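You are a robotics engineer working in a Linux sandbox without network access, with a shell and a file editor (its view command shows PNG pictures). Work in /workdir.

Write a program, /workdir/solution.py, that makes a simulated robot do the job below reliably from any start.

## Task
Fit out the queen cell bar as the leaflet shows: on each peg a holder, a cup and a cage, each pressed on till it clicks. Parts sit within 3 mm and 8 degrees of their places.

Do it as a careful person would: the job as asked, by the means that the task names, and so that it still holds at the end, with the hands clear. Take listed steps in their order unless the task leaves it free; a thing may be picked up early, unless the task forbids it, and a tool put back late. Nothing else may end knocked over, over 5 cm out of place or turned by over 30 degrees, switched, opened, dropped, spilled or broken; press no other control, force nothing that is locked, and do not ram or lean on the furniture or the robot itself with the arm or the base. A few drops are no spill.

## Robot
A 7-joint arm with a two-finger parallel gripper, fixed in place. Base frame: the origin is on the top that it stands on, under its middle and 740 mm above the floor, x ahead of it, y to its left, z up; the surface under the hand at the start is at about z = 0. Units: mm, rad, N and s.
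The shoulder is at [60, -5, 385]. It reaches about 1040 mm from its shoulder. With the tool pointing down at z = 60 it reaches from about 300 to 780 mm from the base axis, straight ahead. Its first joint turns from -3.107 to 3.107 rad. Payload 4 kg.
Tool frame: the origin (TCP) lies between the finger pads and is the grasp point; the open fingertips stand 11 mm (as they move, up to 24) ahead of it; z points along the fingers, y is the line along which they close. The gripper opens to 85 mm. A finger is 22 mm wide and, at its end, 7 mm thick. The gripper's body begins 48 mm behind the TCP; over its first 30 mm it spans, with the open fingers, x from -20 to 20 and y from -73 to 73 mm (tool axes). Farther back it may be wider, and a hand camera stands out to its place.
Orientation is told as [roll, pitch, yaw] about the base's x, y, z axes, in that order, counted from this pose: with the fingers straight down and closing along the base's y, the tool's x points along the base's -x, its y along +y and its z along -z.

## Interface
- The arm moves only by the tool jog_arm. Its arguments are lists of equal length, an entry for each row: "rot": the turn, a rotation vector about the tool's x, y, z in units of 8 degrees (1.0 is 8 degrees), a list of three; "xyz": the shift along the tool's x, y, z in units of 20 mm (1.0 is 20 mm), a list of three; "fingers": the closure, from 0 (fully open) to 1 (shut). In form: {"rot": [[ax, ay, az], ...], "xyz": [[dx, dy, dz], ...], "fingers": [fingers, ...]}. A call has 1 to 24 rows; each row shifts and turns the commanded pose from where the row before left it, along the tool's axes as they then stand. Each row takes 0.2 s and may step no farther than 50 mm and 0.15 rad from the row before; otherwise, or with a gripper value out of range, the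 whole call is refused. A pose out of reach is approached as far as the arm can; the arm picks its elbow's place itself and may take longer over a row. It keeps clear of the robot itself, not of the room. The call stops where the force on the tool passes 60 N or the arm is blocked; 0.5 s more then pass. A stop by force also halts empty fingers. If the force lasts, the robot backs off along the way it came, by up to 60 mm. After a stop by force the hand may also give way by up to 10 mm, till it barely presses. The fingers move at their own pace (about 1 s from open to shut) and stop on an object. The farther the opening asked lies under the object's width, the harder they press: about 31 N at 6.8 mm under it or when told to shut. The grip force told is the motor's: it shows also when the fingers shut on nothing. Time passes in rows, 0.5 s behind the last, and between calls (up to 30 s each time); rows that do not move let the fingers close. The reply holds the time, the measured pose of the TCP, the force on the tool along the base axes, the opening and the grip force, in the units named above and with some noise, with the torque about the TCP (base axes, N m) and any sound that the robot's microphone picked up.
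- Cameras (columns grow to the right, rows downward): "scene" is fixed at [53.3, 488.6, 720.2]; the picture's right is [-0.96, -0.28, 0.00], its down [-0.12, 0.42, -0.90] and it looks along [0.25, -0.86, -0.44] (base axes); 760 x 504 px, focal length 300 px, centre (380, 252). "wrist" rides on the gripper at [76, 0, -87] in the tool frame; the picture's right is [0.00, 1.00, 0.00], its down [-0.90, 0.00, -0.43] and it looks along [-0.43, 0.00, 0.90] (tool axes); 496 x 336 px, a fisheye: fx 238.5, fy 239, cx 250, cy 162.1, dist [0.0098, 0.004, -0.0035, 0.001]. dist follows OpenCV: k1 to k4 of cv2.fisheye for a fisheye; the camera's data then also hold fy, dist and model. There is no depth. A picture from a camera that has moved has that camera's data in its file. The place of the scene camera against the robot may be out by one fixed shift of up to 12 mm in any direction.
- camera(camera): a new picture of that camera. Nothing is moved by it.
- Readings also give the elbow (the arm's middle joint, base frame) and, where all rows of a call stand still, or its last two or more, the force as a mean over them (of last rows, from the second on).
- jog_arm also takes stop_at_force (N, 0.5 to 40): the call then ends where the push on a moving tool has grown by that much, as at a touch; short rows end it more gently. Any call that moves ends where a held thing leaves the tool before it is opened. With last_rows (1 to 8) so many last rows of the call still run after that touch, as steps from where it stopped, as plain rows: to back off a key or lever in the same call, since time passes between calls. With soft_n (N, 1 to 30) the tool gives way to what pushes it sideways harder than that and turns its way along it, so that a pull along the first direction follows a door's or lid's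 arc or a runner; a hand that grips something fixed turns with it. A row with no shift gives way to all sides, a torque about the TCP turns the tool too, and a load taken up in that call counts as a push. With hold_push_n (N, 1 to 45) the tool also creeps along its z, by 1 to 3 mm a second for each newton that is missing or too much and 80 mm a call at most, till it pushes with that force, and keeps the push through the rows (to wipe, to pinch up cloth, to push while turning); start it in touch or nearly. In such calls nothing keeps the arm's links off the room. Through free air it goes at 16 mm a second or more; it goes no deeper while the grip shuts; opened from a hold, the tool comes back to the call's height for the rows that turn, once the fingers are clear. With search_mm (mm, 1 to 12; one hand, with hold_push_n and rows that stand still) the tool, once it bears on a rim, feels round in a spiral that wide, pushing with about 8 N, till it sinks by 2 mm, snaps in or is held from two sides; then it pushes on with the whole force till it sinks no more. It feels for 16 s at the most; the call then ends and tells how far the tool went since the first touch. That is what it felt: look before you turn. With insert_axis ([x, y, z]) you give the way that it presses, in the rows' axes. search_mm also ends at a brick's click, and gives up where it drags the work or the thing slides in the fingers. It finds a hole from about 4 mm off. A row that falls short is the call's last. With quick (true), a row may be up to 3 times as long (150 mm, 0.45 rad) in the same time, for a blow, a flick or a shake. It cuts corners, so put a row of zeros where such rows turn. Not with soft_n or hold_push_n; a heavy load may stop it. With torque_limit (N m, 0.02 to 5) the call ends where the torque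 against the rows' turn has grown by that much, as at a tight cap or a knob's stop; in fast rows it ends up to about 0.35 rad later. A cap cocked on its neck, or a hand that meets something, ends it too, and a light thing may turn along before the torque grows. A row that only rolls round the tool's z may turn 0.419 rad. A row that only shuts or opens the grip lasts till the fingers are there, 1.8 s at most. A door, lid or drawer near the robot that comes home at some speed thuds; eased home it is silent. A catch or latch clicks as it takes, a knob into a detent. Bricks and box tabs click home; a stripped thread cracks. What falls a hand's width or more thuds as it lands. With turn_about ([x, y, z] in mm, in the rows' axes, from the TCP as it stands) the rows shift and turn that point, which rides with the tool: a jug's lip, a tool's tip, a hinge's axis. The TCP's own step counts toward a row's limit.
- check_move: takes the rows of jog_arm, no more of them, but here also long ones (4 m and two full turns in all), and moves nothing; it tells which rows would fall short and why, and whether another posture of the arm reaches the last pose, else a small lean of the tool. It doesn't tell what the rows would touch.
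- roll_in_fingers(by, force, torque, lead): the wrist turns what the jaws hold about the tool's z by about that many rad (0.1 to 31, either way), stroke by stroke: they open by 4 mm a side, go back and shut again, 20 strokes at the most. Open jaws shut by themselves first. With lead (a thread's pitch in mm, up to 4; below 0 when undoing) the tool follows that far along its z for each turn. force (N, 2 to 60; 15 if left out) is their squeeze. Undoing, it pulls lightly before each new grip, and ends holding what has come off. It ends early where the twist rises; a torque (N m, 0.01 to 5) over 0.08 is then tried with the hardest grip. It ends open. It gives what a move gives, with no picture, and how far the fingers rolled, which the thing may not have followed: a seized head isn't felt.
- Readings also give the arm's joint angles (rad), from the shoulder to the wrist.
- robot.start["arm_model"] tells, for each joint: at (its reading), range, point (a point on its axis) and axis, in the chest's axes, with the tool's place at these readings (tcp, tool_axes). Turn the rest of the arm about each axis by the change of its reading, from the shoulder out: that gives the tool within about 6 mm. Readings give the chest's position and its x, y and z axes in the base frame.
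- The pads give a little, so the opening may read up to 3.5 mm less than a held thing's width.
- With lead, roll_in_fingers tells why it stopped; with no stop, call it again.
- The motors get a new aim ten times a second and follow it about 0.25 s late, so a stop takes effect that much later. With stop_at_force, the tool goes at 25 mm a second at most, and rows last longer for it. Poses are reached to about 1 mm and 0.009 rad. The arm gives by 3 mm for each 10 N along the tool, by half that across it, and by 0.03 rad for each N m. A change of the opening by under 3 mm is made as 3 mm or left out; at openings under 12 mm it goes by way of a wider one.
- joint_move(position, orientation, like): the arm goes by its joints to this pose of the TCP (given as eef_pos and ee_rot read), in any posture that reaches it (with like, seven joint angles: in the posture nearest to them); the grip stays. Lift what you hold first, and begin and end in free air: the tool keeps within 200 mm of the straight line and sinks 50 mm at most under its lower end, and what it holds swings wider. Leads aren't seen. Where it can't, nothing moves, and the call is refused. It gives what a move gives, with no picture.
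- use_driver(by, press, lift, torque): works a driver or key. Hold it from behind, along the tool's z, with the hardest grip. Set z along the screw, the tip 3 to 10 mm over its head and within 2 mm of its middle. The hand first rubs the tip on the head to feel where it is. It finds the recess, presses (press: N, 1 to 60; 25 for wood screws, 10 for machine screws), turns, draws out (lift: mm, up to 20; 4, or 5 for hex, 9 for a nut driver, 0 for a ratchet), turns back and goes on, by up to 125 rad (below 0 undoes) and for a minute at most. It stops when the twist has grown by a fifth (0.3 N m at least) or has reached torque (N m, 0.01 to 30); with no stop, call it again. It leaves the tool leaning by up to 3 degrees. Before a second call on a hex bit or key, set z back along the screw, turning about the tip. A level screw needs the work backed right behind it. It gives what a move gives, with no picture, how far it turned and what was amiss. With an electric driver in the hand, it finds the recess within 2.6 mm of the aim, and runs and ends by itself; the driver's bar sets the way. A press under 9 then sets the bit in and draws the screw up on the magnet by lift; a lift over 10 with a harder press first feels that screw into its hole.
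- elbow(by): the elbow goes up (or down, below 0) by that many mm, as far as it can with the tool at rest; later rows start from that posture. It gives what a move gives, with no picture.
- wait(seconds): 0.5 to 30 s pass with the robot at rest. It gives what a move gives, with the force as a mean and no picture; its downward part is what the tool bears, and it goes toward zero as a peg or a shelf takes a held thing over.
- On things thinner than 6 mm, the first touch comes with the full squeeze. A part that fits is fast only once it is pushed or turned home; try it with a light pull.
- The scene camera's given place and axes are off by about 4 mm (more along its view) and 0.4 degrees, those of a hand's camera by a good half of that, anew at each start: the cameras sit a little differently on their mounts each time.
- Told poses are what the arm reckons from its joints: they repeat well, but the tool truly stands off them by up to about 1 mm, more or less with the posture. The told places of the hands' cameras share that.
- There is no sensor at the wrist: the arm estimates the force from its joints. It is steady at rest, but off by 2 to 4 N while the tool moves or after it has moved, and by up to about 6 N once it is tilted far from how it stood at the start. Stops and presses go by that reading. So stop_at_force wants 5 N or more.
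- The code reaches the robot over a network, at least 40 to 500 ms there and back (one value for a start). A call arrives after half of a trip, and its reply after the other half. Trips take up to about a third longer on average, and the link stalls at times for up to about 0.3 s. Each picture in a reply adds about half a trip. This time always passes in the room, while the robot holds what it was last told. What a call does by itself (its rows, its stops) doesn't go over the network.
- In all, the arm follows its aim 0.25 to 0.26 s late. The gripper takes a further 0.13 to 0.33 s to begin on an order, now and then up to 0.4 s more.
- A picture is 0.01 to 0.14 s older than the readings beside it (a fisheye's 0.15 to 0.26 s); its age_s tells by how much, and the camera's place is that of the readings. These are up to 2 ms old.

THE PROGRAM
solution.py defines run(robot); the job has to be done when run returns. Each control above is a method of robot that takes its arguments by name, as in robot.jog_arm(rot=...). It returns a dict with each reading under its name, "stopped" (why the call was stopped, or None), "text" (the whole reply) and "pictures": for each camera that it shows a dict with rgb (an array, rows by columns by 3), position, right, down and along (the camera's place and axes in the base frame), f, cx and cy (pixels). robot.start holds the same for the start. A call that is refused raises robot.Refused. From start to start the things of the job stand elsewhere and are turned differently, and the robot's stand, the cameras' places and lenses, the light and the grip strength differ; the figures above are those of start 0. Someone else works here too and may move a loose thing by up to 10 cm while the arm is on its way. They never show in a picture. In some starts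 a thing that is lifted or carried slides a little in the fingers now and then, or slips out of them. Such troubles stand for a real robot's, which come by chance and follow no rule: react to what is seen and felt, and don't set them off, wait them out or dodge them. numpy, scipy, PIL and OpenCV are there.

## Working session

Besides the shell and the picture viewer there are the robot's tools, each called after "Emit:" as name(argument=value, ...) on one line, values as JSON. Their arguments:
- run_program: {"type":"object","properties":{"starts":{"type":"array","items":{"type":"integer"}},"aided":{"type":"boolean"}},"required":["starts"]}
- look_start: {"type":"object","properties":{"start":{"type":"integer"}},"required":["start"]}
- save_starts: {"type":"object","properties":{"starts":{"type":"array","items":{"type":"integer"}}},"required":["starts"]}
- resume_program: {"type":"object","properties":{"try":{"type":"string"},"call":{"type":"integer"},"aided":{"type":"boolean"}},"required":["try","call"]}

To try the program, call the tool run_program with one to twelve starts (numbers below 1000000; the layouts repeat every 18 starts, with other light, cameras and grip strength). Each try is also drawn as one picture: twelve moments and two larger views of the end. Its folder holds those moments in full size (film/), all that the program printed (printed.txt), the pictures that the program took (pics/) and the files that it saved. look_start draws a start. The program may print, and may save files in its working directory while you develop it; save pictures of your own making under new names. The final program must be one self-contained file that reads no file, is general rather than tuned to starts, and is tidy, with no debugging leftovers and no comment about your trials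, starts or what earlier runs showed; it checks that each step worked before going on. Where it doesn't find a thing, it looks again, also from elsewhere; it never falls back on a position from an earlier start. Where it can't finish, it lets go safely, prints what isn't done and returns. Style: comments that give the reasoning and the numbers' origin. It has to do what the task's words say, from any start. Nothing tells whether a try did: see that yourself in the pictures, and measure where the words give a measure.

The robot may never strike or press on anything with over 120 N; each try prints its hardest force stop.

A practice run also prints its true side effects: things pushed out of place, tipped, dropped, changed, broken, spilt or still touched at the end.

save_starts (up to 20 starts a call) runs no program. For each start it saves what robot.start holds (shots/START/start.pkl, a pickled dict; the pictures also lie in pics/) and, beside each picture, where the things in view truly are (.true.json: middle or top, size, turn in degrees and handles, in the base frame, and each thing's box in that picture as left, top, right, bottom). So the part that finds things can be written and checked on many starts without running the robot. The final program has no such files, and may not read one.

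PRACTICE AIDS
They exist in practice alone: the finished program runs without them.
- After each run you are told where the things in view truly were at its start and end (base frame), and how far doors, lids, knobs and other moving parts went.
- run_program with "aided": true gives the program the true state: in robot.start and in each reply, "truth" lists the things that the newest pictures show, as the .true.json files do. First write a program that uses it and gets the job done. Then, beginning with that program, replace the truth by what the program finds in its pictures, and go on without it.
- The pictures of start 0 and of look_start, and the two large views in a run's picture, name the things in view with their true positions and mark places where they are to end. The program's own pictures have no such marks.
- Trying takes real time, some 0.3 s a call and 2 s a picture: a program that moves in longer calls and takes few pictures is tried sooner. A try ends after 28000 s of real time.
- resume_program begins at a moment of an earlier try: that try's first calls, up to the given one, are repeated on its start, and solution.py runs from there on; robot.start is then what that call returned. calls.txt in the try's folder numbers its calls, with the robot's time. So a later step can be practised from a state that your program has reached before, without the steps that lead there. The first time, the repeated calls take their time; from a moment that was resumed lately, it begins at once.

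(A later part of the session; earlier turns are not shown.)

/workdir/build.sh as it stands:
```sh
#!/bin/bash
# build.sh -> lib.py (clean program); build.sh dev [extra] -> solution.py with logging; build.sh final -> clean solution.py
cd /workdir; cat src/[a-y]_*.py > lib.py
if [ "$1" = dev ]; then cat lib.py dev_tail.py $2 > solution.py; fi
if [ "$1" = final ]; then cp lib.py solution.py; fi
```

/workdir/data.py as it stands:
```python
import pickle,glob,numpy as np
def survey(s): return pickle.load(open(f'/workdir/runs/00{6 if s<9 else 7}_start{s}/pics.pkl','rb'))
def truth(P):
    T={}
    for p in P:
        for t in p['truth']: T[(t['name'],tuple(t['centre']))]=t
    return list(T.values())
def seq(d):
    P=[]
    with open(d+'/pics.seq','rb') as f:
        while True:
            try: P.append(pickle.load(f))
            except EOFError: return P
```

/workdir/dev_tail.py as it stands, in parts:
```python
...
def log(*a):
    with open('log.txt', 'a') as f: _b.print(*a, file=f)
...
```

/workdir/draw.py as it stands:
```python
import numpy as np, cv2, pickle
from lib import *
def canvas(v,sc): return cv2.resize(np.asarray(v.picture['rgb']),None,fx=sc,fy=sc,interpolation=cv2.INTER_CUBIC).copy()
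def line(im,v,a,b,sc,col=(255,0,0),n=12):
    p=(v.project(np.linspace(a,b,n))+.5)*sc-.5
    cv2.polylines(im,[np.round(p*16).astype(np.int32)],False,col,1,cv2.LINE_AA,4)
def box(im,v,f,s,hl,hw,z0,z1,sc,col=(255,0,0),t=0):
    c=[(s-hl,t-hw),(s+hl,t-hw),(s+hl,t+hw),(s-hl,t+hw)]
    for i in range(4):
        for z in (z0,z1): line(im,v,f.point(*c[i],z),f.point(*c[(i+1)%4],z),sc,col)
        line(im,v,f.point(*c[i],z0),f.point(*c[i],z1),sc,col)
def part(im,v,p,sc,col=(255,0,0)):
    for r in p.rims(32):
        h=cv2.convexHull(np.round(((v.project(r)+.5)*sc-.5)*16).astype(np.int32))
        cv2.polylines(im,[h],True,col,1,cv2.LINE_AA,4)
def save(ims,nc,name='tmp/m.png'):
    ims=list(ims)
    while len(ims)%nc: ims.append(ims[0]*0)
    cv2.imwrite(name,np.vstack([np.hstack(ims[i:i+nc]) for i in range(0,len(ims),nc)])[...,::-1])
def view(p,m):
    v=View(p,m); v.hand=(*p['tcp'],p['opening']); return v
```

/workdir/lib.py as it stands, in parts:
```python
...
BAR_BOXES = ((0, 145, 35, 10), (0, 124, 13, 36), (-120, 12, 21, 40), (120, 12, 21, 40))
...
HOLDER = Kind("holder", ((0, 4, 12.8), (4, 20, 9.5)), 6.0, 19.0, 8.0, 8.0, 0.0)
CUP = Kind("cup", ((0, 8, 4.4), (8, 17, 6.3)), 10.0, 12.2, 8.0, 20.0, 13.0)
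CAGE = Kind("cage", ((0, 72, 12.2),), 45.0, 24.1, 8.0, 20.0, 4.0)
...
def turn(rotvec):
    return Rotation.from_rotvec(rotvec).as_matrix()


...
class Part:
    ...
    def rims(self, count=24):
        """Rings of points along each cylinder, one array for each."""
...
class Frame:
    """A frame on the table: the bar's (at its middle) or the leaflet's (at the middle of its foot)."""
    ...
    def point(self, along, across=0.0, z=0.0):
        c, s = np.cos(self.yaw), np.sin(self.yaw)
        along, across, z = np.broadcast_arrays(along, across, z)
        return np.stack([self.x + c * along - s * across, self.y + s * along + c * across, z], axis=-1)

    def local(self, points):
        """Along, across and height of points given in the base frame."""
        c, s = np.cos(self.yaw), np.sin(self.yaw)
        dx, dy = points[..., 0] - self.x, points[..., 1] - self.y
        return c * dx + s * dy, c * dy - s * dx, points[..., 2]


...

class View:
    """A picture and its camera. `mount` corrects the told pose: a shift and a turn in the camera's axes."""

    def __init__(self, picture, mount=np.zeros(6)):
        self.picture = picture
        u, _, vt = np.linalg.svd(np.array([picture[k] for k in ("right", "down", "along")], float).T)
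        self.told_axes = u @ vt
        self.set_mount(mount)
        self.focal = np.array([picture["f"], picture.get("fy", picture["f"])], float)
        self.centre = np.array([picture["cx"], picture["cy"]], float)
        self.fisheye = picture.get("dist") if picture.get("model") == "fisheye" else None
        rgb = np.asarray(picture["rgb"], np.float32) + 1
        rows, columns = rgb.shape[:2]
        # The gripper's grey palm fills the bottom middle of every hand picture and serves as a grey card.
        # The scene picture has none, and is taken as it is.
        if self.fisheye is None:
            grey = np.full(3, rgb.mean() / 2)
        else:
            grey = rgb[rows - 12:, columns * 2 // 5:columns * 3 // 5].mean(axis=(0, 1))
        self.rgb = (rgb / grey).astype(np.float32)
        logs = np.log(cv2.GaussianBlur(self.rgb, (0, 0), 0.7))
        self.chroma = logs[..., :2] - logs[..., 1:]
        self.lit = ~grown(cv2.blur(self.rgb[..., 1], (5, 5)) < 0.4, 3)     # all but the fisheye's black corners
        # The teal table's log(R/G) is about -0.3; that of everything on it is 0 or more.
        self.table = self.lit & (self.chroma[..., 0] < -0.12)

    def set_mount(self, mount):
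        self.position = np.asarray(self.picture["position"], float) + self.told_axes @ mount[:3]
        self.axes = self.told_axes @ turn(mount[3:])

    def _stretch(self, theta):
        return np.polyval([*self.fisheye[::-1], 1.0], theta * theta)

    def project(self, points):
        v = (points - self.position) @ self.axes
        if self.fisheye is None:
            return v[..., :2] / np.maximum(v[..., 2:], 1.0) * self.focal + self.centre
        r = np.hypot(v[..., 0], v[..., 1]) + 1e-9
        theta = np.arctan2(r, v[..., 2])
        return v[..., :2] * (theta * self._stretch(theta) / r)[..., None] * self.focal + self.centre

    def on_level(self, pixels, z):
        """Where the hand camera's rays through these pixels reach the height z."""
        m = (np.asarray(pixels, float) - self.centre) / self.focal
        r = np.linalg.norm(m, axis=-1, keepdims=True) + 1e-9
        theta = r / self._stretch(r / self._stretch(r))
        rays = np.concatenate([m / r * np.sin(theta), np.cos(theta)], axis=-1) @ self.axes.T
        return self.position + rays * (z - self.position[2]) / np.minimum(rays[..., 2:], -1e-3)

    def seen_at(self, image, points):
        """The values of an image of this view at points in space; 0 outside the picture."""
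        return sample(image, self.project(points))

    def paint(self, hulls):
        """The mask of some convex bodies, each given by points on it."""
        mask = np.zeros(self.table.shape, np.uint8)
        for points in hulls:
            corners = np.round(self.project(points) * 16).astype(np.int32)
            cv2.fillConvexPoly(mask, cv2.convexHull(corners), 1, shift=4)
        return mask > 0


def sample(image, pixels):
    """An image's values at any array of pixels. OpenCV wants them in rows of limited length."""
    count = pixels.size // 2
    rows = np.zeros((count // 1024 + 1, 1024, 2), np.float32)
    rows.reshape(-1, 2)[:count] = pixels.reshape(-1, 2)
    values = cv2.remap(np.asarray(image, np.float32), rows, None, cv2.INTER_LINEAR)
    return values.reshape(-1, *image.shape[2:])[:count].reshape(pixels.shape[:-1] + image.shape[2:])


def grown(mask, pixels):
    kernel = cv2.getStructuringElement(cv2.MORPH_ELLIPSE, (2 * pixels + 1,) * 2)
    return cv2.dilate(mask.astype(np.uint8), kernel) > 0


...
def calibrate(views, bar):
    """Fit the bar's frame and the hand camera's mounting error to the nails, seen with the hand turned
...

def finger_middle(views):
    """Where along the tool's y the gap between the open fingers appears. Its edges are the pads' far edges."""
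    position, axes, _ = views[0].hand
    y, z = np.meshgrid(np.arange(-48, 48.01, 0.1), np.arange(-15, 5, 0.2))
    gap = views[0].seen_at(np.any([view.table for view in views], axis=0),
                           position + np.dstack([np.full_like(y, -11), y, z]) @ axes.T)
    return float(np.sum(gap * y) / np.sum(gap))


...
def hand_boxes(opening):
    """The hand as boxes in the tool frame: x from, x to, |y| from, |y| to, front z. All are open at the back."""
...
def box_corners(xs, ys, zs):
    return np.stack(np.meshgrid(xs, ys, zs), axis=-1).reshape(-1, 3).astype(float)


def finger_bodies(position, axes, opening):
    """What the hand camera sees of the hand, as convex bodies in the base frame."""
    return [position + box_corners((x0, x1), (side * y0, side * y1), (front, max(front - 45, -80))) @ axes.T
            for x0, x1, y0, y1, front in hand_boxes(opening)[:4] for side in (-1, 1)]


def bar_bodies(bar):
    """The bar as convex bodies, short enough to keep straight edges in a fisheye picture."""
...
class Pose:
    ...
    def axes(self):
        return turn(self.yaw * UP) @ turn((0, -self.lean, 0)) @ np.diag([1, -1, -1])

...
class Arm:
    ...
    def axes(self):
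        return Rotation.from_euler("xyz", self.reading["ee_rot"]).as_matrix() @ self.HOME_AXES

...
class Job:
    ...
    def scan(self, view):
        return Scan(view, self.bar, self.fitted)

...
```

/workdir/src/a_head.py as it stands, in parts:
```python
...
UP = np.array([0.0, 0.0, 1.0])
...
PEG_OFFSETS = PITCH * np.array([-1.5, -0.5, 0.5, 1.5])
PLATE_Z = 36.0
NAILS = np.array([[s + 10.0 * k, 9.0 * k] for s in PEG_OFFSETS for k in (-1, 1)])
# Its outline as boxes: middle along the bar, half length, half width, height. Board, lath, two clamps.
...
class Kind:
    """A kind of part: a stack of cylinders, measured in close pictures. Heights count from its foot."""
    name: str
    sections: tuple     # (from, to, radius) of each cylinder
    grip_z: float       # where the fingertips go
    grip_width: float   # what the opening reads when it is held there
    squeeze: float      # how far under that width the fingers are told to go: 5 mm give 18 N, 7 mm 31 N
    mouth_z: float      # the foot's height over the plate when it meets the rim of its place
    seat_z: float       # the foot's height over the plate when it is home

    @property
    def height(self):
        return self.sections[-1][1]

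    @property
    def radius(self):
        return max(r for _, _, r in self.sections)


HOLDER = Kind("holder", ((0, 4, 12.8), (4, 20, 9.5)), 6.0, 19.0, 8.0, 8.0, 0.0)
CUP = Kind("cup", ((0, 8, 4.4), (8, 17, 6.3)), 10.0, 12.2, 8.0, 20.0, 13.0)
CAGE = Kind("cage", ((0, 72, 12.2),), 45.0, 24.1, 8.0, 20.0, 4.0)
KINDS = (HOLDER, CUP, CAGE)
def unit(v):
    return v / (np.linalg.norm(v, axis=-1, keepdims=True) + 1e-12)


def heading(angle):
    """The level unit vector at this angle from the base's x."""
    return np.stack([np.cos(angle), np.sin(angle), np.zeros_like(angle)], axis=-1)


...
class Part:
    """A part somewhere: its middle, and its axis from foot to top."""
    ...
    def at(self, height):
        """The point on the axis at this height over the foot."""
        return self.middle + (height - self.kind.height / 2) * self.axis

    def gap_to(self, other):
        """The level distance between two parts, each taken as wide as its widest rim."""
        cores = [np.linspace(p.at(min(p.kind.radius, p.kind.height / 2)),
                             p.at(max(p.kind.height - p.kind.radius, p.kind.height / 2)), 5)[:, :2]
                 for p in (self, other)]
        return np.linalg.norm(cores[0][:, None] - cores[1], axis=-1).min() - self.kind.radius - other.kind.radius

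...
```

View /workdir/tmp/m.png

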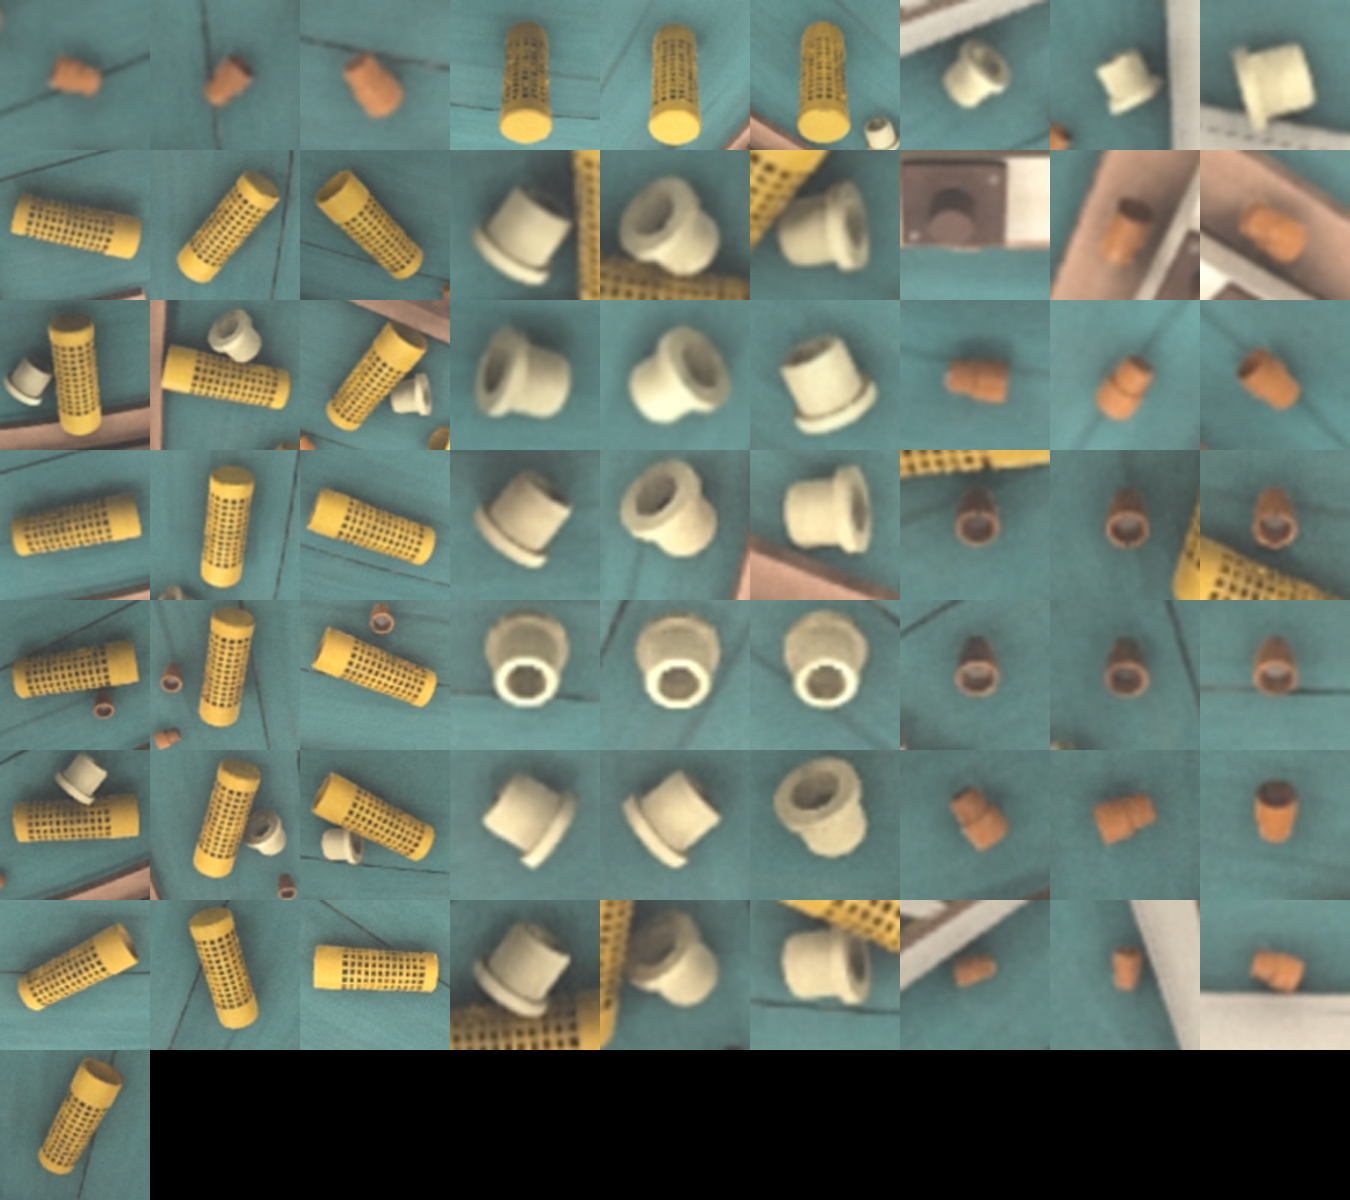

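```bash
cd /workdir
mkdir -p old && ./build.sh && cp lib.py old/lib_v1.py && cp -r src old/src_v1 && cat t_det.py && cat > t_col.py <<'E'
import glob,sys,re,numpy as np,pickle
from data import seq
from lib import *
np.set_printoptions(precision=2,suppress=True,linewidth=200)
CAL={}
for d in sorted(glob.glob('runs/01[0123]*')):
    P=seq(d)
    W=[p for p in P if p.get('model')=='fisheye']
    T=[]
    for p in W:
        v=View(p); T.append(((p['tcp'][0]-v.position)@v.axes, v.axes.T@p['tcp'][1]))
    t=np.median([a for a,b in T],0); R=Rotation.from_matrix([b for a,b in T]).mean().as_matrix()
    m=re.search(r'MAP Frame\(x=np.float64\((.*?)\), y=np.float64\((.*?)\), yaw=np.float64\((.*?)\)',open(d+'/log.txt').read())
    bar=Frame(*map(float,m.groups()))
    views=[View(p) for p in W[:11]]
    bar,mount=calibrate([v for v in views if v.position[2]<250],bar)
    for v in views:
        v.set_mount(np.zeros(6)); v.hand=(v.position+v.axes@t,v.axes@R,85); v.set_mount(mount)
    off=finger_middle(views); mount[0]-=off; bar=Frame(*bar.point(0,off)[:2],bar.yaw)
    CAL[d]=((bar.x,bar.y,bar.yaw),mount,(t,R))
    A=[p for a,p in zip(W,W[1:]) if p['who'].endswith('press_on>look') and a['who'].endswith('press_on>look') and p['opening']>40]
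    if len(A)<8: continue
    v=View(A[5],mount)
    def c(*a): return v.seen_at(np.dstack([v.chroma,v.rgb[...,1]]),bar.point(*a))
    print(d[9:],'board',c(0,25,10),'lath',c(0,0,36),'plate',c(-27+11,-10,36),'holder',c(27+7,0,56),c(-27+9,0,48),'cup',c(-27+6,0,62),c(-81+6,0,62),'table',c(0,70,0))
pickle.dump(CAL,open('cal2.pkl','wb'))
E
python t_col.py
```

```text
from draw import *
from data import *
import time,sys
cal=pickle.load(open('cal.pkl','rb'))
K={'cup holder':HOLDER,'cell cup':CUP,'roller cage':CAGE}
def scans(s,idx=range(1,12)):
    P=survey(s); bar,m=cal[s]
    return [Scan(view(P[i],m),bar,[]) for i in idx],[t for t in truth(P) if t['name'] in K]
if __name__=='__main__':
  for s in eval(sys.argv[1]):
    t0=time.time(); S,T=scans(s); parts=find_parts(S); out=[];hit=0
    for p in parts:
        d,t=min(((np.linalg.norm(p.middle[:2]-t['centre'][:2]),t) for t in T),key=lambda x:x[0])
        ok=d<6 and K[t['name']] is p.kind; hit+=ok
        out.append(f"{p.kind.name[:2]}{p.score:.1f}"+('' if p.axis[2]>.9 else 'V' if p.axis[2]<-.9 else 'L')+(f"/{d:.0f}" if ok else f" FALSE{p.middle[:2].round()}"))
    print(s,hit,len(T),f'{time.time()-t0:.0f}s',' '.join(out))
start5 board [0.24 0.16 2.22] lath [0.1 0.1 3. ] plate [0.14 0.08 1.1 ] holder [0.14 0.2  2.52] [0.2  0.41 1.87] cup [0.19 0.38 1.93] [0.23 0.46 1.67] table [-0.32  0.    2.25]
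start6 board [0.25 0.18 2.17] lath [0.1  0.13 2.91] plate [0.19 0.13 1.16] holder [0.11 0.22 2.74] [0.23 0.53 1.83] cup [0.24 0.56 1.76] [0.2  0.41 1.72] table [-0.31  0.02  2.26]
start10 board [0.27 0.2  2.23] lath [0.11 0.14 3.24] plate [0.19 0.1  1.16] holder [0.05 0.2  3.63] [0.12 0.24 2.53] cup [0.33 0.3  1.42] [0.33 0.29 1.34] table [-0.3   0.04  2.33]
start11 board [0.23 0.13 2.1 ] lath [0.09 0.08 2.97] plate [0.18 0.09 1.13] holder [0.03 0.13 3.24] [0.09 0.19 2.48] cup [0.32 0.29 1.5 ] [0.32 0.26 1.31] table [-0.31 -0.02  2.18]
start2 board [0.24 0.15 2.05] lath [0.1  0.1  2.81] plate [0.14 0.08 1.16] holder [0.07 0.18 3.2 ] [0.09 0.21 2.17] cup [0.27 0.25 1.38] [0.3  0.24 1.24] table [-0.3  -0.    2.14]
start7 board [0.24 0.16 2.07] lath [0.1  0.1  2.98] plate [0.16 0.09 1.22] holder [0.06 0.17 3.33] [0.1  0.2  2.45] cup [0.26 0.24 1.53] [0.3  0.25 1.32] table [-0.3  -0.    2.12]
start8 board [0.26 0.19 2.21] lath [0.1  0.13 3.19] plate [0.19 0.13 1.21] holder [0.04 0.17 3.47] [0.11 0.25 2.58] cup [0.3  0.3  1.51] [0.33 0.28 1.38] table [-0.3   0.03  2.24]
start9 board [0.27 0.18 2.2 ] lath [0.11 0.13 3.08] plate [0.2  0.11 1.19] holder [0.04 0.17 3.4 ] [0.13 0.23 2.47] cup [0.33 0.3  1.53] [0.36 0.28 1.4 ] table [-0.28  0.02  2.04]
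start12 board [0.28 0.18 1.96] lath [0.12 0.14 2.9 ] plate [0.17 0.11 1.2 ] holder [0.08 0.2  3.15] [0.12 0.24 2.33] cup [0.32 0.28 1.35] [0.31 0.24 1.27] table [-0.28  0.02  2.02]
start13 board [0.23 0.14 1.98] lath [0.08 0.09 2.8 ] plate [0.15 0.08 1.1 ] holder [0.05 0.1  2.89] [0.08 0.19 2.31] cup [0.28 0.25 1.37] [0.31 0.26 1.26] table [-0.31 -0.02  2.02]
start14 board [0.24 0.15 2.26] lath [0.09 0.09 3.1 ] plate [0.16 0.12 1.21] holder [0.04 0.15 3.57] [0.09 0.2  2.46] cup [0.31 0.32 1.59] [0.29 0.21 1.24] table [-0.31  0.    2.08]
start15 board [0.25 0.15 2.18] lath [0.09 0.08 3.19] plate [0.16 0.1  1.24] holder [0.04 0.14 3.41] [0.09 0.2  2.62] cup [0.33 0.33 1.62] [0.32 0.32 1.44] table [-0.32 -0.01  2.29]
start16 board [0.27 0.17 2.09] lath [0.11 0.11 2.83] plate [0.21 0.1  1.1 ] holder [0.03 0.14 3.26] [0.11 0.21 2.22] cup [0.32 0.28 1.41] [0.33 0.27 1.28] table [-0.3   0.01  2.1 ]
start17 board [0.25 0.18 2.19] lath [0.11 0.13 2.93] plate [0.15 0.07 1.19] holder [0.03 0.2  3.54] [0.1  0.23 2.42] cup [0.29 0.27 1.46] [0.31 0.25 1.37] table [-0.27  0.04  2.  ]
```

```bash
cd /workdir && python - <<'E'
import re
s=open('src/b_view.py').read()
old=s[s.index('class View:'):s.index('    def set_mount')]
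new='''class View:
    """A picture and its camera. `mount` corrects the told pose: a shift and a turn in the camera's axes."""

    def __init__(self, picture, mount=np.zeros(6)):
        self.told_position = np.asarray(picture["position"], float)
        u, _, vt = np.linalg.svd(np.array([picture[k] for k in ("right", "down", "along")], float).T)
        self.told_axes = u @ vt
        self.set_mount(mount)
        self.focal = np.array([picture["f"], picture.get("fy", picture["f"])], float)
        self.centre = np.array([picture["cx"], picture["cy"]], float)
        self.rgb = np.asarray(picture["rgb"], np.float32) + 1
        self.rgb /= self.grey()

    def grey(self):
        return self.rgb.mean() / 2

    def set_mount(self, mount):
        self.position = self.told_position + self.told_axes @ mount[:3]
        self.axes = self.told_axes @ turn(mount[3:])

    def project(self, points):
        v = (points - self.position) @ self.axes
        return v[..., :2] / np.maximum(v[..., 2:], 1.0) * self.focal + self.centre

    def seen_at(self, image, points):
        """The values of an image of this view at points in space; 0 outside the picture."""
        return sample(image, self.project(points))


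class HandView(View):
    """A picture of the fisheye on the hand. `tool` is the TCP's position and axes in the camera's told frame."""

    def __init__(self, picture, mount, tool, opening):
        super().__init__(picture, mount)
        self.distortion = [*picture["dist"][::-1], 1.0]
        self.tool_position = self.told_position + self.told_axes @ tool[0]
        self.tool_axes = self.told_axes @ tool[1]
        self.opening = opening
        red, green, blue = cv2.split(np.log(cv2.GaussianBlur(self.rgb, (0, 0), 0.7)))
        self.warmth, self.yellowness = red - green, green - blue
        self.lit = ~grown(cv2.blur(self.rgb[..., 1], (5, 5)) < 0.4, 3)     # all but the black corners
        # The teal table's warmth is about -0.3; that of everything on it is 0 or more.
        self.table = self.lit & (self.warmth < -0.12)

    def grey(self):
        """The gripper's palm fills the bottom middle of every picture and serves as a grey card."""
        rows, columns = self.rgb.shape[:2]
        return self.rgb[rows - 12:, columns * 2 // 5:columns * 3 // 5].mean(axis=(0, 1))

    def from_tool(self, points):
        return self.tool_position + points @ self.tool_axes.T

    def stretch(self, theta):
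        return np.polyval(self.distortion, theta * theta)

    def project(self, points):
        v = (points - self.position) @ self.axes
        r = np.hypot(v[..., 0], v[..., 1]) + 1e-9
        theta = np.arctan2(r, v[..., 2])
        return v[..., :2] * (theta * self.stretch(theta) / r)[..., None] * self.focal + self.centre

    def on_level(self, pixels, z):
        """Where the rays through these pixels reach the height z."""
        m = (np.asarray(pixels, float) - self.centre) / self.focal
        r = np.linalg.norm(m, axis=-1, keepdims=True) + 1e-9
        theta = r / self.stretch(r / self.stretch(r))
        rays = np.concatenate([m / r * np.sin(theta), np.cos(theta)], axis=-1) @ self.axes.T
        return self.position + rays * (z - self.position[2]) / np.minimum(rays[..., 2:], -1e-3)

    def paint(self, bodies):
        """The mask of some convex bodies, each given by points on it."""
        return filled_hulls(map(self.project, bodies), self.lit.shape) > 0


def filled_hulls(point_sets, shape):
    mask = np.zeros(shape, np.float32)
    for pixels in point_sets:
        cv2.fillConvexPoly(mask, cv2.convexHull(np.round(pixels * 16).astype(np.int32)), 1, shift=4)
    return mask


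'''
s=s[:s.index('class View:')]+new+s[s.index('def sample('):]
open('src/b_view.py','w').write(s)
s=open('src/c_bar.py').read()
s=s[:s.index('def finger_middle')]+'''def finger_middle(views):
    """Where along the tool's y the gap between the open fingers appears. Its edges are the pads' far edges."""
    y, z = np.meshgrid(np.arange(-48, 48.01, 0.1), np.arange(-15, 5, 0.2))
    gap = views[0].seen_at(np.any([view.table for view in views], axis=0),
                           views[0].from_tool(np.dstack([np.full_like(y, -11), y, z])))
    return float(np.sum(gap * y) / np.sum(gap))
'''
open('src/c_bar.py','w').write(s)
s=open('src/f_hand.py').read()
s=s.replace('''def finger_bodies(position, axes, opening):
    """What the hand camera sees of the hand, as convex bodies in the base frame."""
    return [position + box_corners((x0, x1), (side * y0, side * y1), (front, max(front - 45, -80))) @ axes.T
            for x0, x1, y0, y1, front in hand_boxes(opening)[:4] for side in (-1, 1)]''','''def finger_bodies(view):
    """What the hand camera sees of the hand, as convex bodies in the base frame."""
    return [view.from_tool(box_corners((x0, x1), (side * y0, side * y1), (front, max(front - 45, -80))))
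            for x0, x1, y0, y1, front in hand_boxes(view.opening)[:4] for side in (-1, 1)]''')
open('src/f_hand.py','w').write(s)
E
./build.sh
cat > draw.py <<'E'
import numpy as np, cv2, pickle
from lib import *
from data import seq
np.set_printoptions(precision=2,suppress=True,linewidth=200)
K={'cup holder':HOLDER,'cell cup':CUP,'roller cage':CAGE}
def canvas(v,sc): return cv2.resize(np.asarray(v.picture['rgb']),None,fx=sc,fy=sc,interpolation=cv2.INTER_CUBIC).copy()
def part(im,v,p,sc,col=(255,0,0)):
    for r in p.rims(32):
        h=cv2.convexHull(np.round(((v.project(r)+.5)*sc-.5)*16).astype(np.int32))
        cv2.polylines(im,[h],True,col,1,cv2.LINE_AA,4)
def save(ims,nc,name='tmp/m.png'):
    ims=list(ims)
    while len(ims)%nc: ims.append(ims[0]*0)
    cv2.imwrite(name,np.vstack([np.hstack(ims[i:i+nc]) for i in range(0,len(ims),nc)])[...,::-1])
def load(d):
    """bar, views (with .picture) of a run"""
    if not d.startswith('runs'): d='runs/'+d
    W=[p for p in seq(d) if p.get('model')=='fisheye']
    CAL=pickle.load(open('cal2.pkl','rb'))
    if d in CAL: bar,m,tool=CAL[d]
    else: bar,m,tool=pickle.load(open(d+'/cal.pkl','rb'))
    V=[]
    for p in W:
        v=HandView(p,m,tool,p['opening']); v.picture=p; v.who=p['who']; v.truth=p['truth'] or []; v.call=p['call']; V.append(v)
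    return Frame(*bar),V
def crop(v,p,im=None,sc=1,size=150):
    s=int((2.6*p.kind.height if p.kind is not CAGE else 110)*v.focal[0]/np.linalg.norm(p.middle-v.position))*sc
    return cv2.resize(cv2.getRectSubPix(canvas(v,sc) if im is None else im,(s,s),tuple((v.project(p.middle)+.5)*sc-.5)),(size,size),interpolation=cv2.INTER_AREA)
E
cat > t_m.py <<'E'
from draw import *
ims=[]
def masks(v,bar):
    b=v.paint(bar_bodies(bar)); sat=v.warmth+v.yellowness
    ref=np.percentile(sat[b],70); print(ref)
    return np.uint8(np.dstack([np.clip((sat-ref)/0.2,0,1),np.clip((v.yellowness-v.warmth)/0.12,0,1)*(v.warmth>-0.02),b*.4])*255)
bar,V=load('013_start9')
for i in (3,7): ims+=[canvas(V[i],1),masks(V[i],bar)]
bar,V=load('012_start13')
A=[p for a,p in zip(V,V[1:]) if p.who.endswith('press_on>look') and a.who.endswith('press_on>look')]
for v in (A[2],A[5]): ims+=[canvas(v,1),masks(v,bar)]
save([cv2.resize(i[40:330,130:370],None,fx=1.6,fy=1.6) for i in ims],4)
E
python t_m.py
```

```text
0.39289263
0.40592146
0.35981542
0.35276064
```

View /workdir/tmp/m.png

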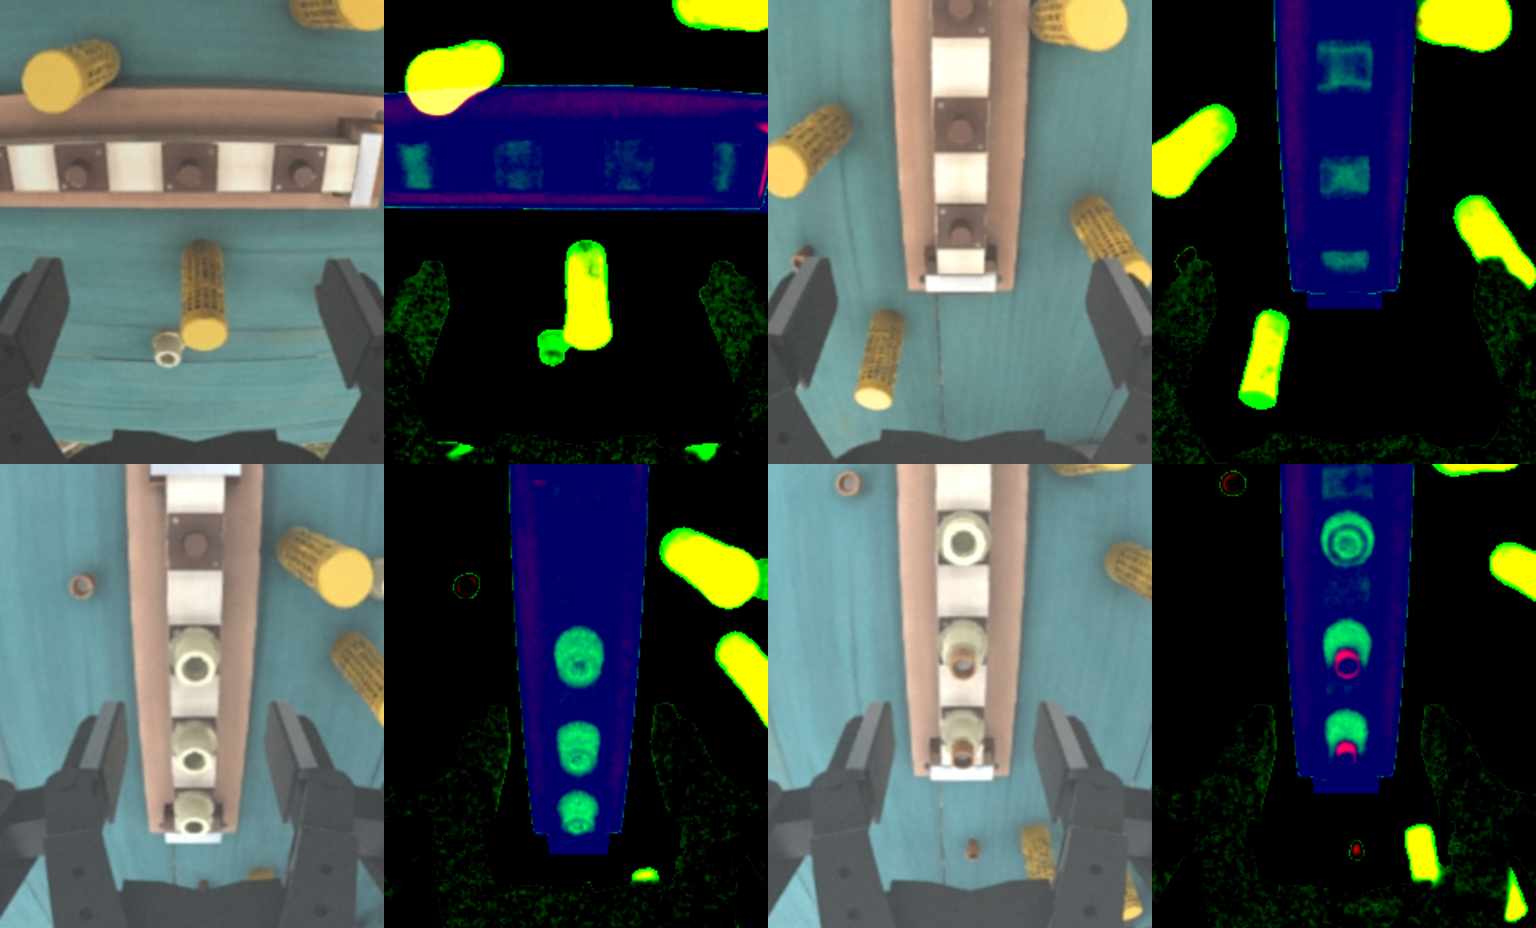

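```bash
cd /workdir && cat > src/d_parts.py <<'E'


# --------------------------------------------------------------------------------------------- the parts

class Scan:
    """What a view tells about parts. `likeness` holds an image for each kind: 1 where its colour shows, -1 where
    the bare table or bar shows, and 0 where the hand, a fitted part or anything else is in the way."""

    def __init__(self, view, bar, fitted):
        self.view = view
        warmth, yellowness = view.warmth, view.yellowness
        clear = view.lit & ~grown(view.paint([rim for part in fitted for rim in part.rims()]), 3)
        # Warmth and yellowness as measured: cages 0.2 and 0.4 to 0.7, holders 0.06 and 0.17, cups 0.3 and 0.27.
        # From afar, blur draws them toward the table's. The closing fills the holes of a cage's mesh.
        yellow = clear & (yellowness > 0.3) & (warmth > 0.02) & (warmth < 0.75 * yellowness)
        yellow = ~grown(~grown(yellow, 2), 2)
        clear &= yellow | ~grown(view.paint(finger_bodies(view)), 1)
        dull = clear & ~view.table & ~grown(yellow, 2)
        on_bar = view.paint(bar_bodies(bar))
        off_bar = dull & ~grown(on_bar, 1)
        on_bar &= dull
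        cream = off_bar & (warmth < 0.14) & (yellowness > 0.06)
        brown = off_bar & (warmth > 0.6 * yellowness - 0.02) & (yellowness > 0.03)
        # On the bar the colours lie closer, and count from the board's: a holder is 0.2 greener (the lath 0.1),
        # and a cup is 0.17 richer.
        if on_bar.any():
            greener, richer = (v - np.median(v[on_bar]) for v in (yellowness - warmth, yellowness + warmth))
            cream |= on_bar & (greener > 0.135) & (warmth > -0.02)
            brown |= on_bar & (richer > 0.1) & ~cream
        self.stuff = off_bar | yellow
        self.masks = {HOLDER: cream, CUP: brown, CAGE: yellow}
        cover = self.cover()
        self.likeness = {kind: np.float32(clear * (cover * np.where(on_bar & ~mask, -1, grown(mask, 2)) + cover - 1))
                         for kind, mask in self.masks.items()}

    def cover(self):
        """The share of each pixel that is not table. Red beyond the table's ratio to green is nil on the table
        in light and in shade, and blur mixes it evenly, so that edges are found to a fraction of a pixel."""
        view = self.view
        red, green, _ = cv2.split(cv2.GaussianBlur(view.rgb, (0, 0), 0.6))
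        excess = red - green * np.exp(np.median(view.warmth[view.table]) if view.table.any() else 0)
        share = np.clip(excess / np.maximum(ndimage.maximum_filter(excess, 5), 0.2), 0, 1)
        return np.where(grown(view.table, 2), share * grown(~view.table, 2), 1)

    def blobs(self, kind):
        """The middles of the patches that have about a kind's colour and size, and bare ground round them."""
        _, labels, stats, middles = cv2.connectedComponentsWithStats(self.masks[kind].astype(np.uint8))
        distance = np.linalg.norm(self.view.on_level(middles, kind.height / 2) - self.view.position, axis=1)
        size = stats[:, cv2.CC_STAT_AREA] * (distance / self.view.focal[0]) ** 2 / (2 * kind.radius * kind.height)
        patches = ((i, grown(labels == i, 3)) for i in np.flatnonzero((size > 0.25) & (size < 2.5)))
        return middles[[i for i, patch in patches if self.likeness[kind][grown(patch, 2) & ~patch].mean() < -0.4]]

    def overlap(self, part, shifts):
        """For each shift of a part: the pixels of its colour that its silhouette covers, less the bare ones."""
        view, zoom = self.view, 3
        rims = [view.project(rim) for rim in part.rims()]
        corner, size = np.vstack(rims).min(axis=0), np.ptp(np.vstack(rims), axis=0)
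        stencil = filled_hulls([zoom * (rim - corner) for rim in rims], (zoom * size[::-1] + 2).astype(int))
        moves = zoom * (view.project(part.middle + shifts) - view.project(part.middle))
        margin = int(np.abs(moves).max()) + 1
        window = cv2.warpAffine(self.likeness[part.kind], np.column_stack([zoom * np.eye(2), margin - zoom * corner]),
                                np.add(stencil.shape[::-1], 2 * margin))
        return sample(cv2.matchTemplate(window, stencil, cv2.TM_CCORR), moves + margin) / zoom ** 2

    def covers(self, point):
        return self.view.seen_at(self.view.lit, point) > 0.5

    def shows(self, part):
        """About 1 if the part is seen whole, with bare ground round it; 0 if it is hidden; -1 if it is not there."""
        if not self.covers(part.middle):
            return 0.0
        inside = self.view.paint(part.rims())
        likeness = self.likeness[part.kind]
        filled, bare = np.mean(likeness[inside] > 0), np.mean(likeness[inside] < -0.7)
        framed = np.mean(likeness[grown(inside, 3) & ~grown(inside, 1)] < 0)
        return filled ** 2 * framed - bare


def best_fit(scans, guesses, reach, step, lifts=0):
    """Of these guesses at a part, each shifted by up to `reach` over the table, the one that fits best."""
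    ticks = step * np.arange(-round(reach / step), round(reach / step) + 1)
    shifts = box_corners(ticks, ticks, lifts)
    scans = [scan for scan in scans if scan.covers(guesses[0].middle)]
    # A slight pull toward no shift decides where the pictures don't.
    scores = np.array([sum(scan.overlap(guess, shifts) for scan in scans) - 0.02 * np.sum(shifts ** 2, axis=1)
                       for guess in guesses])
    i, j = np.unravel_index(scores.argmax(), scores.shape)
    best_fit.scores = scores.max(axis=1)
    return Part(guesses[i].kind, guesses[i].middle + shifts[j], guesses[i].axis)


def resting_poses(kind, spot):
    """The ways a part can rest at a spot: upright, upside down, or lying in any direction."""
    spot = spot * (1, 1, 0)
    lying = unit(heading(np.radians(np.arange(0, 360, 20))) + kind.lying_slope * UP)
    return ([Part(kind, spot + kind.height / 2 * UP, axis) for axis in (UP, -UP)]
            + [Part(kind, spot + kind.lying_z * UP, axis) for axis in lying])


def right_way_round(scans, part):
    """A cage's silhouette is much the same both ways round, but its open end has a plain collar, 16 mm long,
    where the closed end has dark mesh from 7 mm on."""
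    if part.kind is not CAGE:
        return part
    vote = 0
    for view in (scan.view for scan in scans):
        facing = unit(np.cross(np.cross(part.axis, view.position - part.middle), part.axis))
        t = np.linspace(-0.6, 0.6, 9)[:, None, None]
        arc = CAGE.radius * (np.cos(t) * facing + np.sin(t) * np.cross(part.axis, facing))
        heights = np.arange(9.0, 15.0)[:, None]
        foot, top = (view.seen_at(view.rgb[..., 0], part.at(h) + arc).mean() for h in (heights, CAGE.height - heights))
        vote += np.clip((foot - top) / (foot + top + 1e-6), -0.1, 0.1)
    right_way_round.vote = vote
    return part if vote > 0 else Part(CAGE, part.middle, -part.axis)


def find_parts(scans, kind):
    """The parts of a kind that these scans agree on, the surest first."""
    # Each blob is a ray, and its part is on it at the height of one that stands or of one that lies.
    spots = np.vstack([scan.view.on_level(blobs, z) for scan in scans for blobs in [scan.blobs(kind)]
                       for z in (kind.height / 2, kind.lying_z, kind.lying_z + BOARD_Z)])
    votes = sum(scan.view.seen_at(cv2.blur(scan.likeness[kind], (3, 3)), spots) for scan in scans)
    found, tried = [], []
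    for spot in spots[np.argsort(-votes)[:np.sum(votes > 0.5)]]:
        if all(np.linalg.norm(spot - other) > kind.radius + 2 for other in tried):
            part = best_fit(scans, resting_poses(kind, spot), 4 + kind.height / 8, 1, (0, BOARD_Z / 2, BOARD_Z))
            tried += [spot, part.middle]
            found.append((sum(scan.shows(part) for scan in scans), part))
    parts = []
    for score, part in sorted(found, key=lambda f: -f[0]):
        if score > 0.3 and all(part.gap_to(other) > -3 for other in parts):
            part.score = score
            parts.append(part)
    return parts
E
python - <<'E'
s=open('/workdir/src/a_head.py').read()
s=s.replace('''    squeeze: float      # how far under that width the fingers are told to go: 5 mm give 18 N, 7 mm 31 N
''','')
s=s.replace('''    seat_z: float       # the foot's height over the plate when it is home
''','''    seat_z: float       # the foot's height over the plate when it is home
    lying_z: float      # the height of its middle when it lies on its side
    lying_slope: float  # and the slope of its axis then
''')
s=s.replace('''HOLDER = Kind("holder", ((0, 4, 12.8), (4, 20, 9.5)), 6.0, 19.0, 8.0, 8.0, 0.0)
CUP = Kind("cup", ((0, 8, 4.4), (8, 17, 6.3)), 10.0, 12.2, 8.0, 20.0, 13.0)
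CAGE = Kind("cage", ((0, 72, 12.2),), 45.0, 24.1, 8.0, 20.0, 4.0)''','''HOLDER = Kind("holder", ((0, 4, 12.6), (4, 20, 9.5)), 6.0, 19.0, 8.0, 0.0, 11.3, -0.21)
CUP = Kind("cup", ((0, 7, 4.6), (7, 17, 6.0)), 10.0, 12.2, 20.0, 13.0, 6.0, 0.0)
CAGE = Kind("cage", ((0, 16, 12.8), (16, 72, 12.0)), 45.0, 23.6, 20.0, 4.0, 12.3, 0.0)''')
s=s.replace("PLATE_Z = 36.0\n","BOARD_Z, PLATE_Z = 10.0, 36.0\n")
open('/workdir/src/a_head.py','w').write(s)
E
./build.sh
cat > t_det.py <<'E'
from draw import *
import time,sys,glob
def truths(V):
    T={}
    for v in V:
        for t in v.truth:
            if t['name'] in K and all(np.linalg.norm(np.array(k)-t['centre'])>5 for k in T): T[tuple(t['centre'])]=t
    return list(T.values())
def cls(a): return 'U' if a>.9 else 'V' if a<-.9 else 'L'
def report(name,bar,V):
    t0=time.time(); S=[Scan(v,bar,[]) for v in V]; t1=time.time(); T=truths(V); parts=[p for k in KINDS for p in find_parts(S,k)]; out=[];hit=0
    for p in parts:
        d,t=min(((np.linalg.norm(p.middle-t['centre']),t) for t in T),key=lambda x:x[0])
        ok=d<8 and K[t['name']] is p.kind; hit+=ok
        if ok: t['hit']=1
        c=cls(np.cos(np.radians(t['tilt'])))
        out.append(f"{p.kind.name[:2]}{p.score:.1f}"+cls(p.axis[2]).strip('U')+(f"/{d:.0f}"+('' if c==cls(p.axis[2]) else '!'+c) if ok else f" FALSE{p.middle.round()}"))
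    print(name,hit,len(T),f'{t1-t0:.0f}+{time.time()-t1:.0f}s',' '.join(out),[(t['name'],t['centre']) for t in T if 'hit' not in t])
if __name__=='__main__':
  for d in sorted(sum((glob.glob('runs/'+a) for a in sys.argv[1:]),[])):
    bar,V=load(d)
    if '013' in d: report(d[5:],bar,[v for v in V if v.who.endswith('experiment>look_from>look')])
    else: report(d[5:],bar,V[:11])
E
python t_det.py '013*' '012_start1[23]'
```

```text
012_start12 12 12 0+7s ho7.7/0 ho3.6/6 ho3.4/1 ho3.2/1 ho0.7L FALSE[878. 430.  11.] cu5.9/1 cu4.9/2 cu4.6/1 cu3.2/1 cu1.9L FALSE[424. 280.   6.] cu1.0L FALSE[ 148. -322.   11.] cu0.6L FALSE[ 144. -338.    6.] cu0.6 FALSE[ 297. -127.    8.] cu0.5 FALSE[ 304. -108.   14.] ca7.2/0 ca6.5/0 ca5.9/0 ca3.4/0 []
012_start13 12 12 0+7s ho5.9/1 ho5.8/1 ho5.2/1 ho4.6/6 ho0.4 FALSE[525.  58.  10.] cu6.7/1 cu6.1/5 cu5.0/1 cu2.5/1 cu1.2L FALSE[510.   3.  16.] cu1.0L FALSE[  79. -146.    6.] cu0.7L FALSE[556. 228.  11.] ca7.7/1 ca7.1/1 ca6.7V/0!U ca2.9V/1!U []
013_start0 11 12 0+8s ho5.4L/1 ho5.0V/1 ho5.0L/1 ho2.0 FALSE[ 587. -133.   20.] ho0.9L FALSE[ 917. -213.   16.] cu7.3L/0 cu6.4L/0 cu5.1L/2 cu4.8V/1 cu2.8L FALSE[423. 117.  11.] cu1.5L FALSE[ 127. -199.    6.] ca6.7L/1 ca5.9L/2 ca5.0L/1 ca3.7L/1 [('cup holder', [588.0, -131.0, 11.0])]
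013_start12 11 12 0+9s ho6.9L/1 ho6.1L/1 ho5.5/2 ho3.5L/2 ho0.7L FALSE[878. 430.  11.] ho0.5L FALSE[728. 844.  21.] cu6.2/1 cu5.6L/0 cu4.4/1 cu2.3L FALSE[335. 367.  11.] cu1.0L FALSE[246. 416.   6.] cu0.6L FALSE[ 148. -315.   16.] cu0.6 FALSE[ 304. -102.   18.] cu0.6L FALSE[ 140. -335.    6.] cu0.6L FALSE[ 299. -121.    6.] ca7.1L/1 ca4.9L/1 ca4.5L/2 ca4.4L/0 [('cell cup', [509.0, 169.0, 6.0])]
013_start16 12 12 0+8s ho6.9L/0 ho4.3L/1 ho4.0/1 ho2.8V/6!L ho0.9L FALSE[ 871. -215.   11.] cu5.3L/1 cu4.2L/0 cu2.7L/1 cu2.1L/7 cu1.8L FALSE[642. -97.   6.] cu1.0L FALSE[  85. -192.   11.] cu1.0L FALSE[ 864. -207.   11.] cu0.5L FALSE[1092.  407.    6.] cu0.3L FALSE[1082.  402.   11.] cu0.3L FALSE[1062.  387.   16.] ca7.1L/1 ca7.0L/1 ca5.0L/2 ca3.1L/2 []
013_start9 10 12 0+9s ho7.2L/1 ho5.9/0 ho4.2L/3 ho2.7L FALSE[486. -88.  11.] ho0.9L FALSE[ 924. -168.   11.] cu6.7L/2 cu6.4L/1 cu5.2L/2 cu1.3L FALSE[ 123. -149.    6.] ca7.5L/2 ca6.7L/1 ca6.2/1 ca4.5L/1 [('cup holder', [487.0, -79.0, 11.0]), ('cell cup', [-728.0, 125.0, -734.0])]
```

```bash
cd /workdir && python - <<'E'
s=open('/workdir/src/d_parts.py').read()
s=s[:s.index('def find_parts')]+'''def resting_part(scans, bar, kind, spot, reach, step):
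    """The part of a kind that rests near a spot: on the table, or there half or wholly on the board."""
    along, across, _ = bar.local(spot)
    _, length, width, _ = BAR_BOXES[0]
    by_board = max(abs(along) - length, abs(across) - width) < kind.height / 2 - kind.radius + 3
    return best_fit(scans, resting_poses(kind, spot), reach, step, np.linspace(0, BOARD_Z, 3) if by_board else 0)


def find_parts(scans, bar):
    """All the loose parts that these scans agree on, the surest first."""
    found = []
    for kind in KINDS:
        # Each blob gives a ray. Its part is on that ray, at the height of one that stands or of one that lies.
        blobs = [scan.blobs(kind) for scan in scans]
        spots = np.vstack([scan.view.on_level(pixels, z) for scan, pixels in zip(scans, blobs)
                           for z in (kind.height / 2, kind.lying_z, kind.lying_z + BOARD_Z)])
        votes = sum(scan.view.seen_at(cv2.GaussianBlur(scan.likeness[kind], (0, 0), kind.radius / 6), spots)
                    for scan in scans)
        tried = []
        for spot in spots[np.argsort(-votes)[:np.sum(votes > 0.5)]]:
            if all(np.linalg.norm(spot - other) > kind.radius + 2 for other in tried):
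                part = resting_part(scans, bar, kind, spot, 7 + kind.height / 6, 1.5)
                part = best_fit(scans, [part], 4, 0.5)
                tried += [spot, part.middle]
                found.append((sum(scan.shows(part) for scan in scans), part))
    parts = []
    for score, part in sorted(found, key=lambda f: -f[0]):
        if score > 0.3 and all(part.gap_to(other) > -6 for other in parts):
            parts.append(right_way_round(scans, part))
            parts[-1].score = score
    return parts
'''
s=s.replace('''        brown = off_bar & (warmth > 0.6 * yellowness - 0.02) & (yellowness > 0.03)
''','''        brown = off_bar & (warmth > 0.6 * yellowness - 0.02) & (yellowness > 0.03) & (view.rgb[..., 2] < 1.8)
''')
open('/workdir/src/d_parts.py','w').write(s)
E
./build.sh; (python t_det.py '013*' '012*' > tmp/a.txt & python t_det.py '010*' '011*' > tmp/b.txt; wait; cat tmp/a.txt tmp/b.txt | sed -E 's/ (ho|cu|ca)0\.[3-7][LV]? FALSE\[[^]]*\]//g')
```

```text
Traceback (most recent call last):
  File "/workdir/t_det.py", line 23, in <module>
    else: report(d[5:],bar,V[:11])
          ~~~~~~^^^^^^^^^^^^^^^^^^
  File "/workdir/t_det.py", line 11, in report
    t0=time.time(); S=[Scan(v,bar,[]) for v in V]; t1=time.time(); T=truths(V); parts=[p for k in KINDS for p in find_parts(S,k)]; out=[];hit=0
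                                                                                                                 ~~~~~~~~~~^^^^^
  File "/workdir/lib.py", line 449, in find_parts
    part = resting_part(scans, bar, kind, spot, 7 + kind.height / 6, 1.5)
  File "/workdir/lib.py", line 430, in resting_part
    along, across, _ = bar.local(spot)
                       ^^^^^^^^^
AttributeError: 'Kind' object has no attribute 'local'
Traceback (most recent call last):
  File "/workdir/t_det.py", line 23, in <module>
    else: report(d[5:],bar,V[:11])
          ~~~~~~^^^^^^^^^^^^^^^^^^
  File "/workdir/t_det.py", line 11, in report
    t0=time.time(); S=[Scan(v,bar,[]) for v in V]; t1=time.time(); T=truths(V); parts=[p for k in KINDS for p in find_parts(S,k)]; out=[];hit=0
                                                                                                                 ~~~~~~~~~~^^^^^
  File "/workdir/lib.py", line 449, in find_parts
    part = resting_part(scans, bar, kind, spot, 7 + kind.height / 6, 1.5)
  File "/workdir/lib.py", line 430, in resting_part
    along, across, _ = bar.local(spot)
                       ^^^^^^^^^
AttributeError: 'Kind' object has no attribute 'local'
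```

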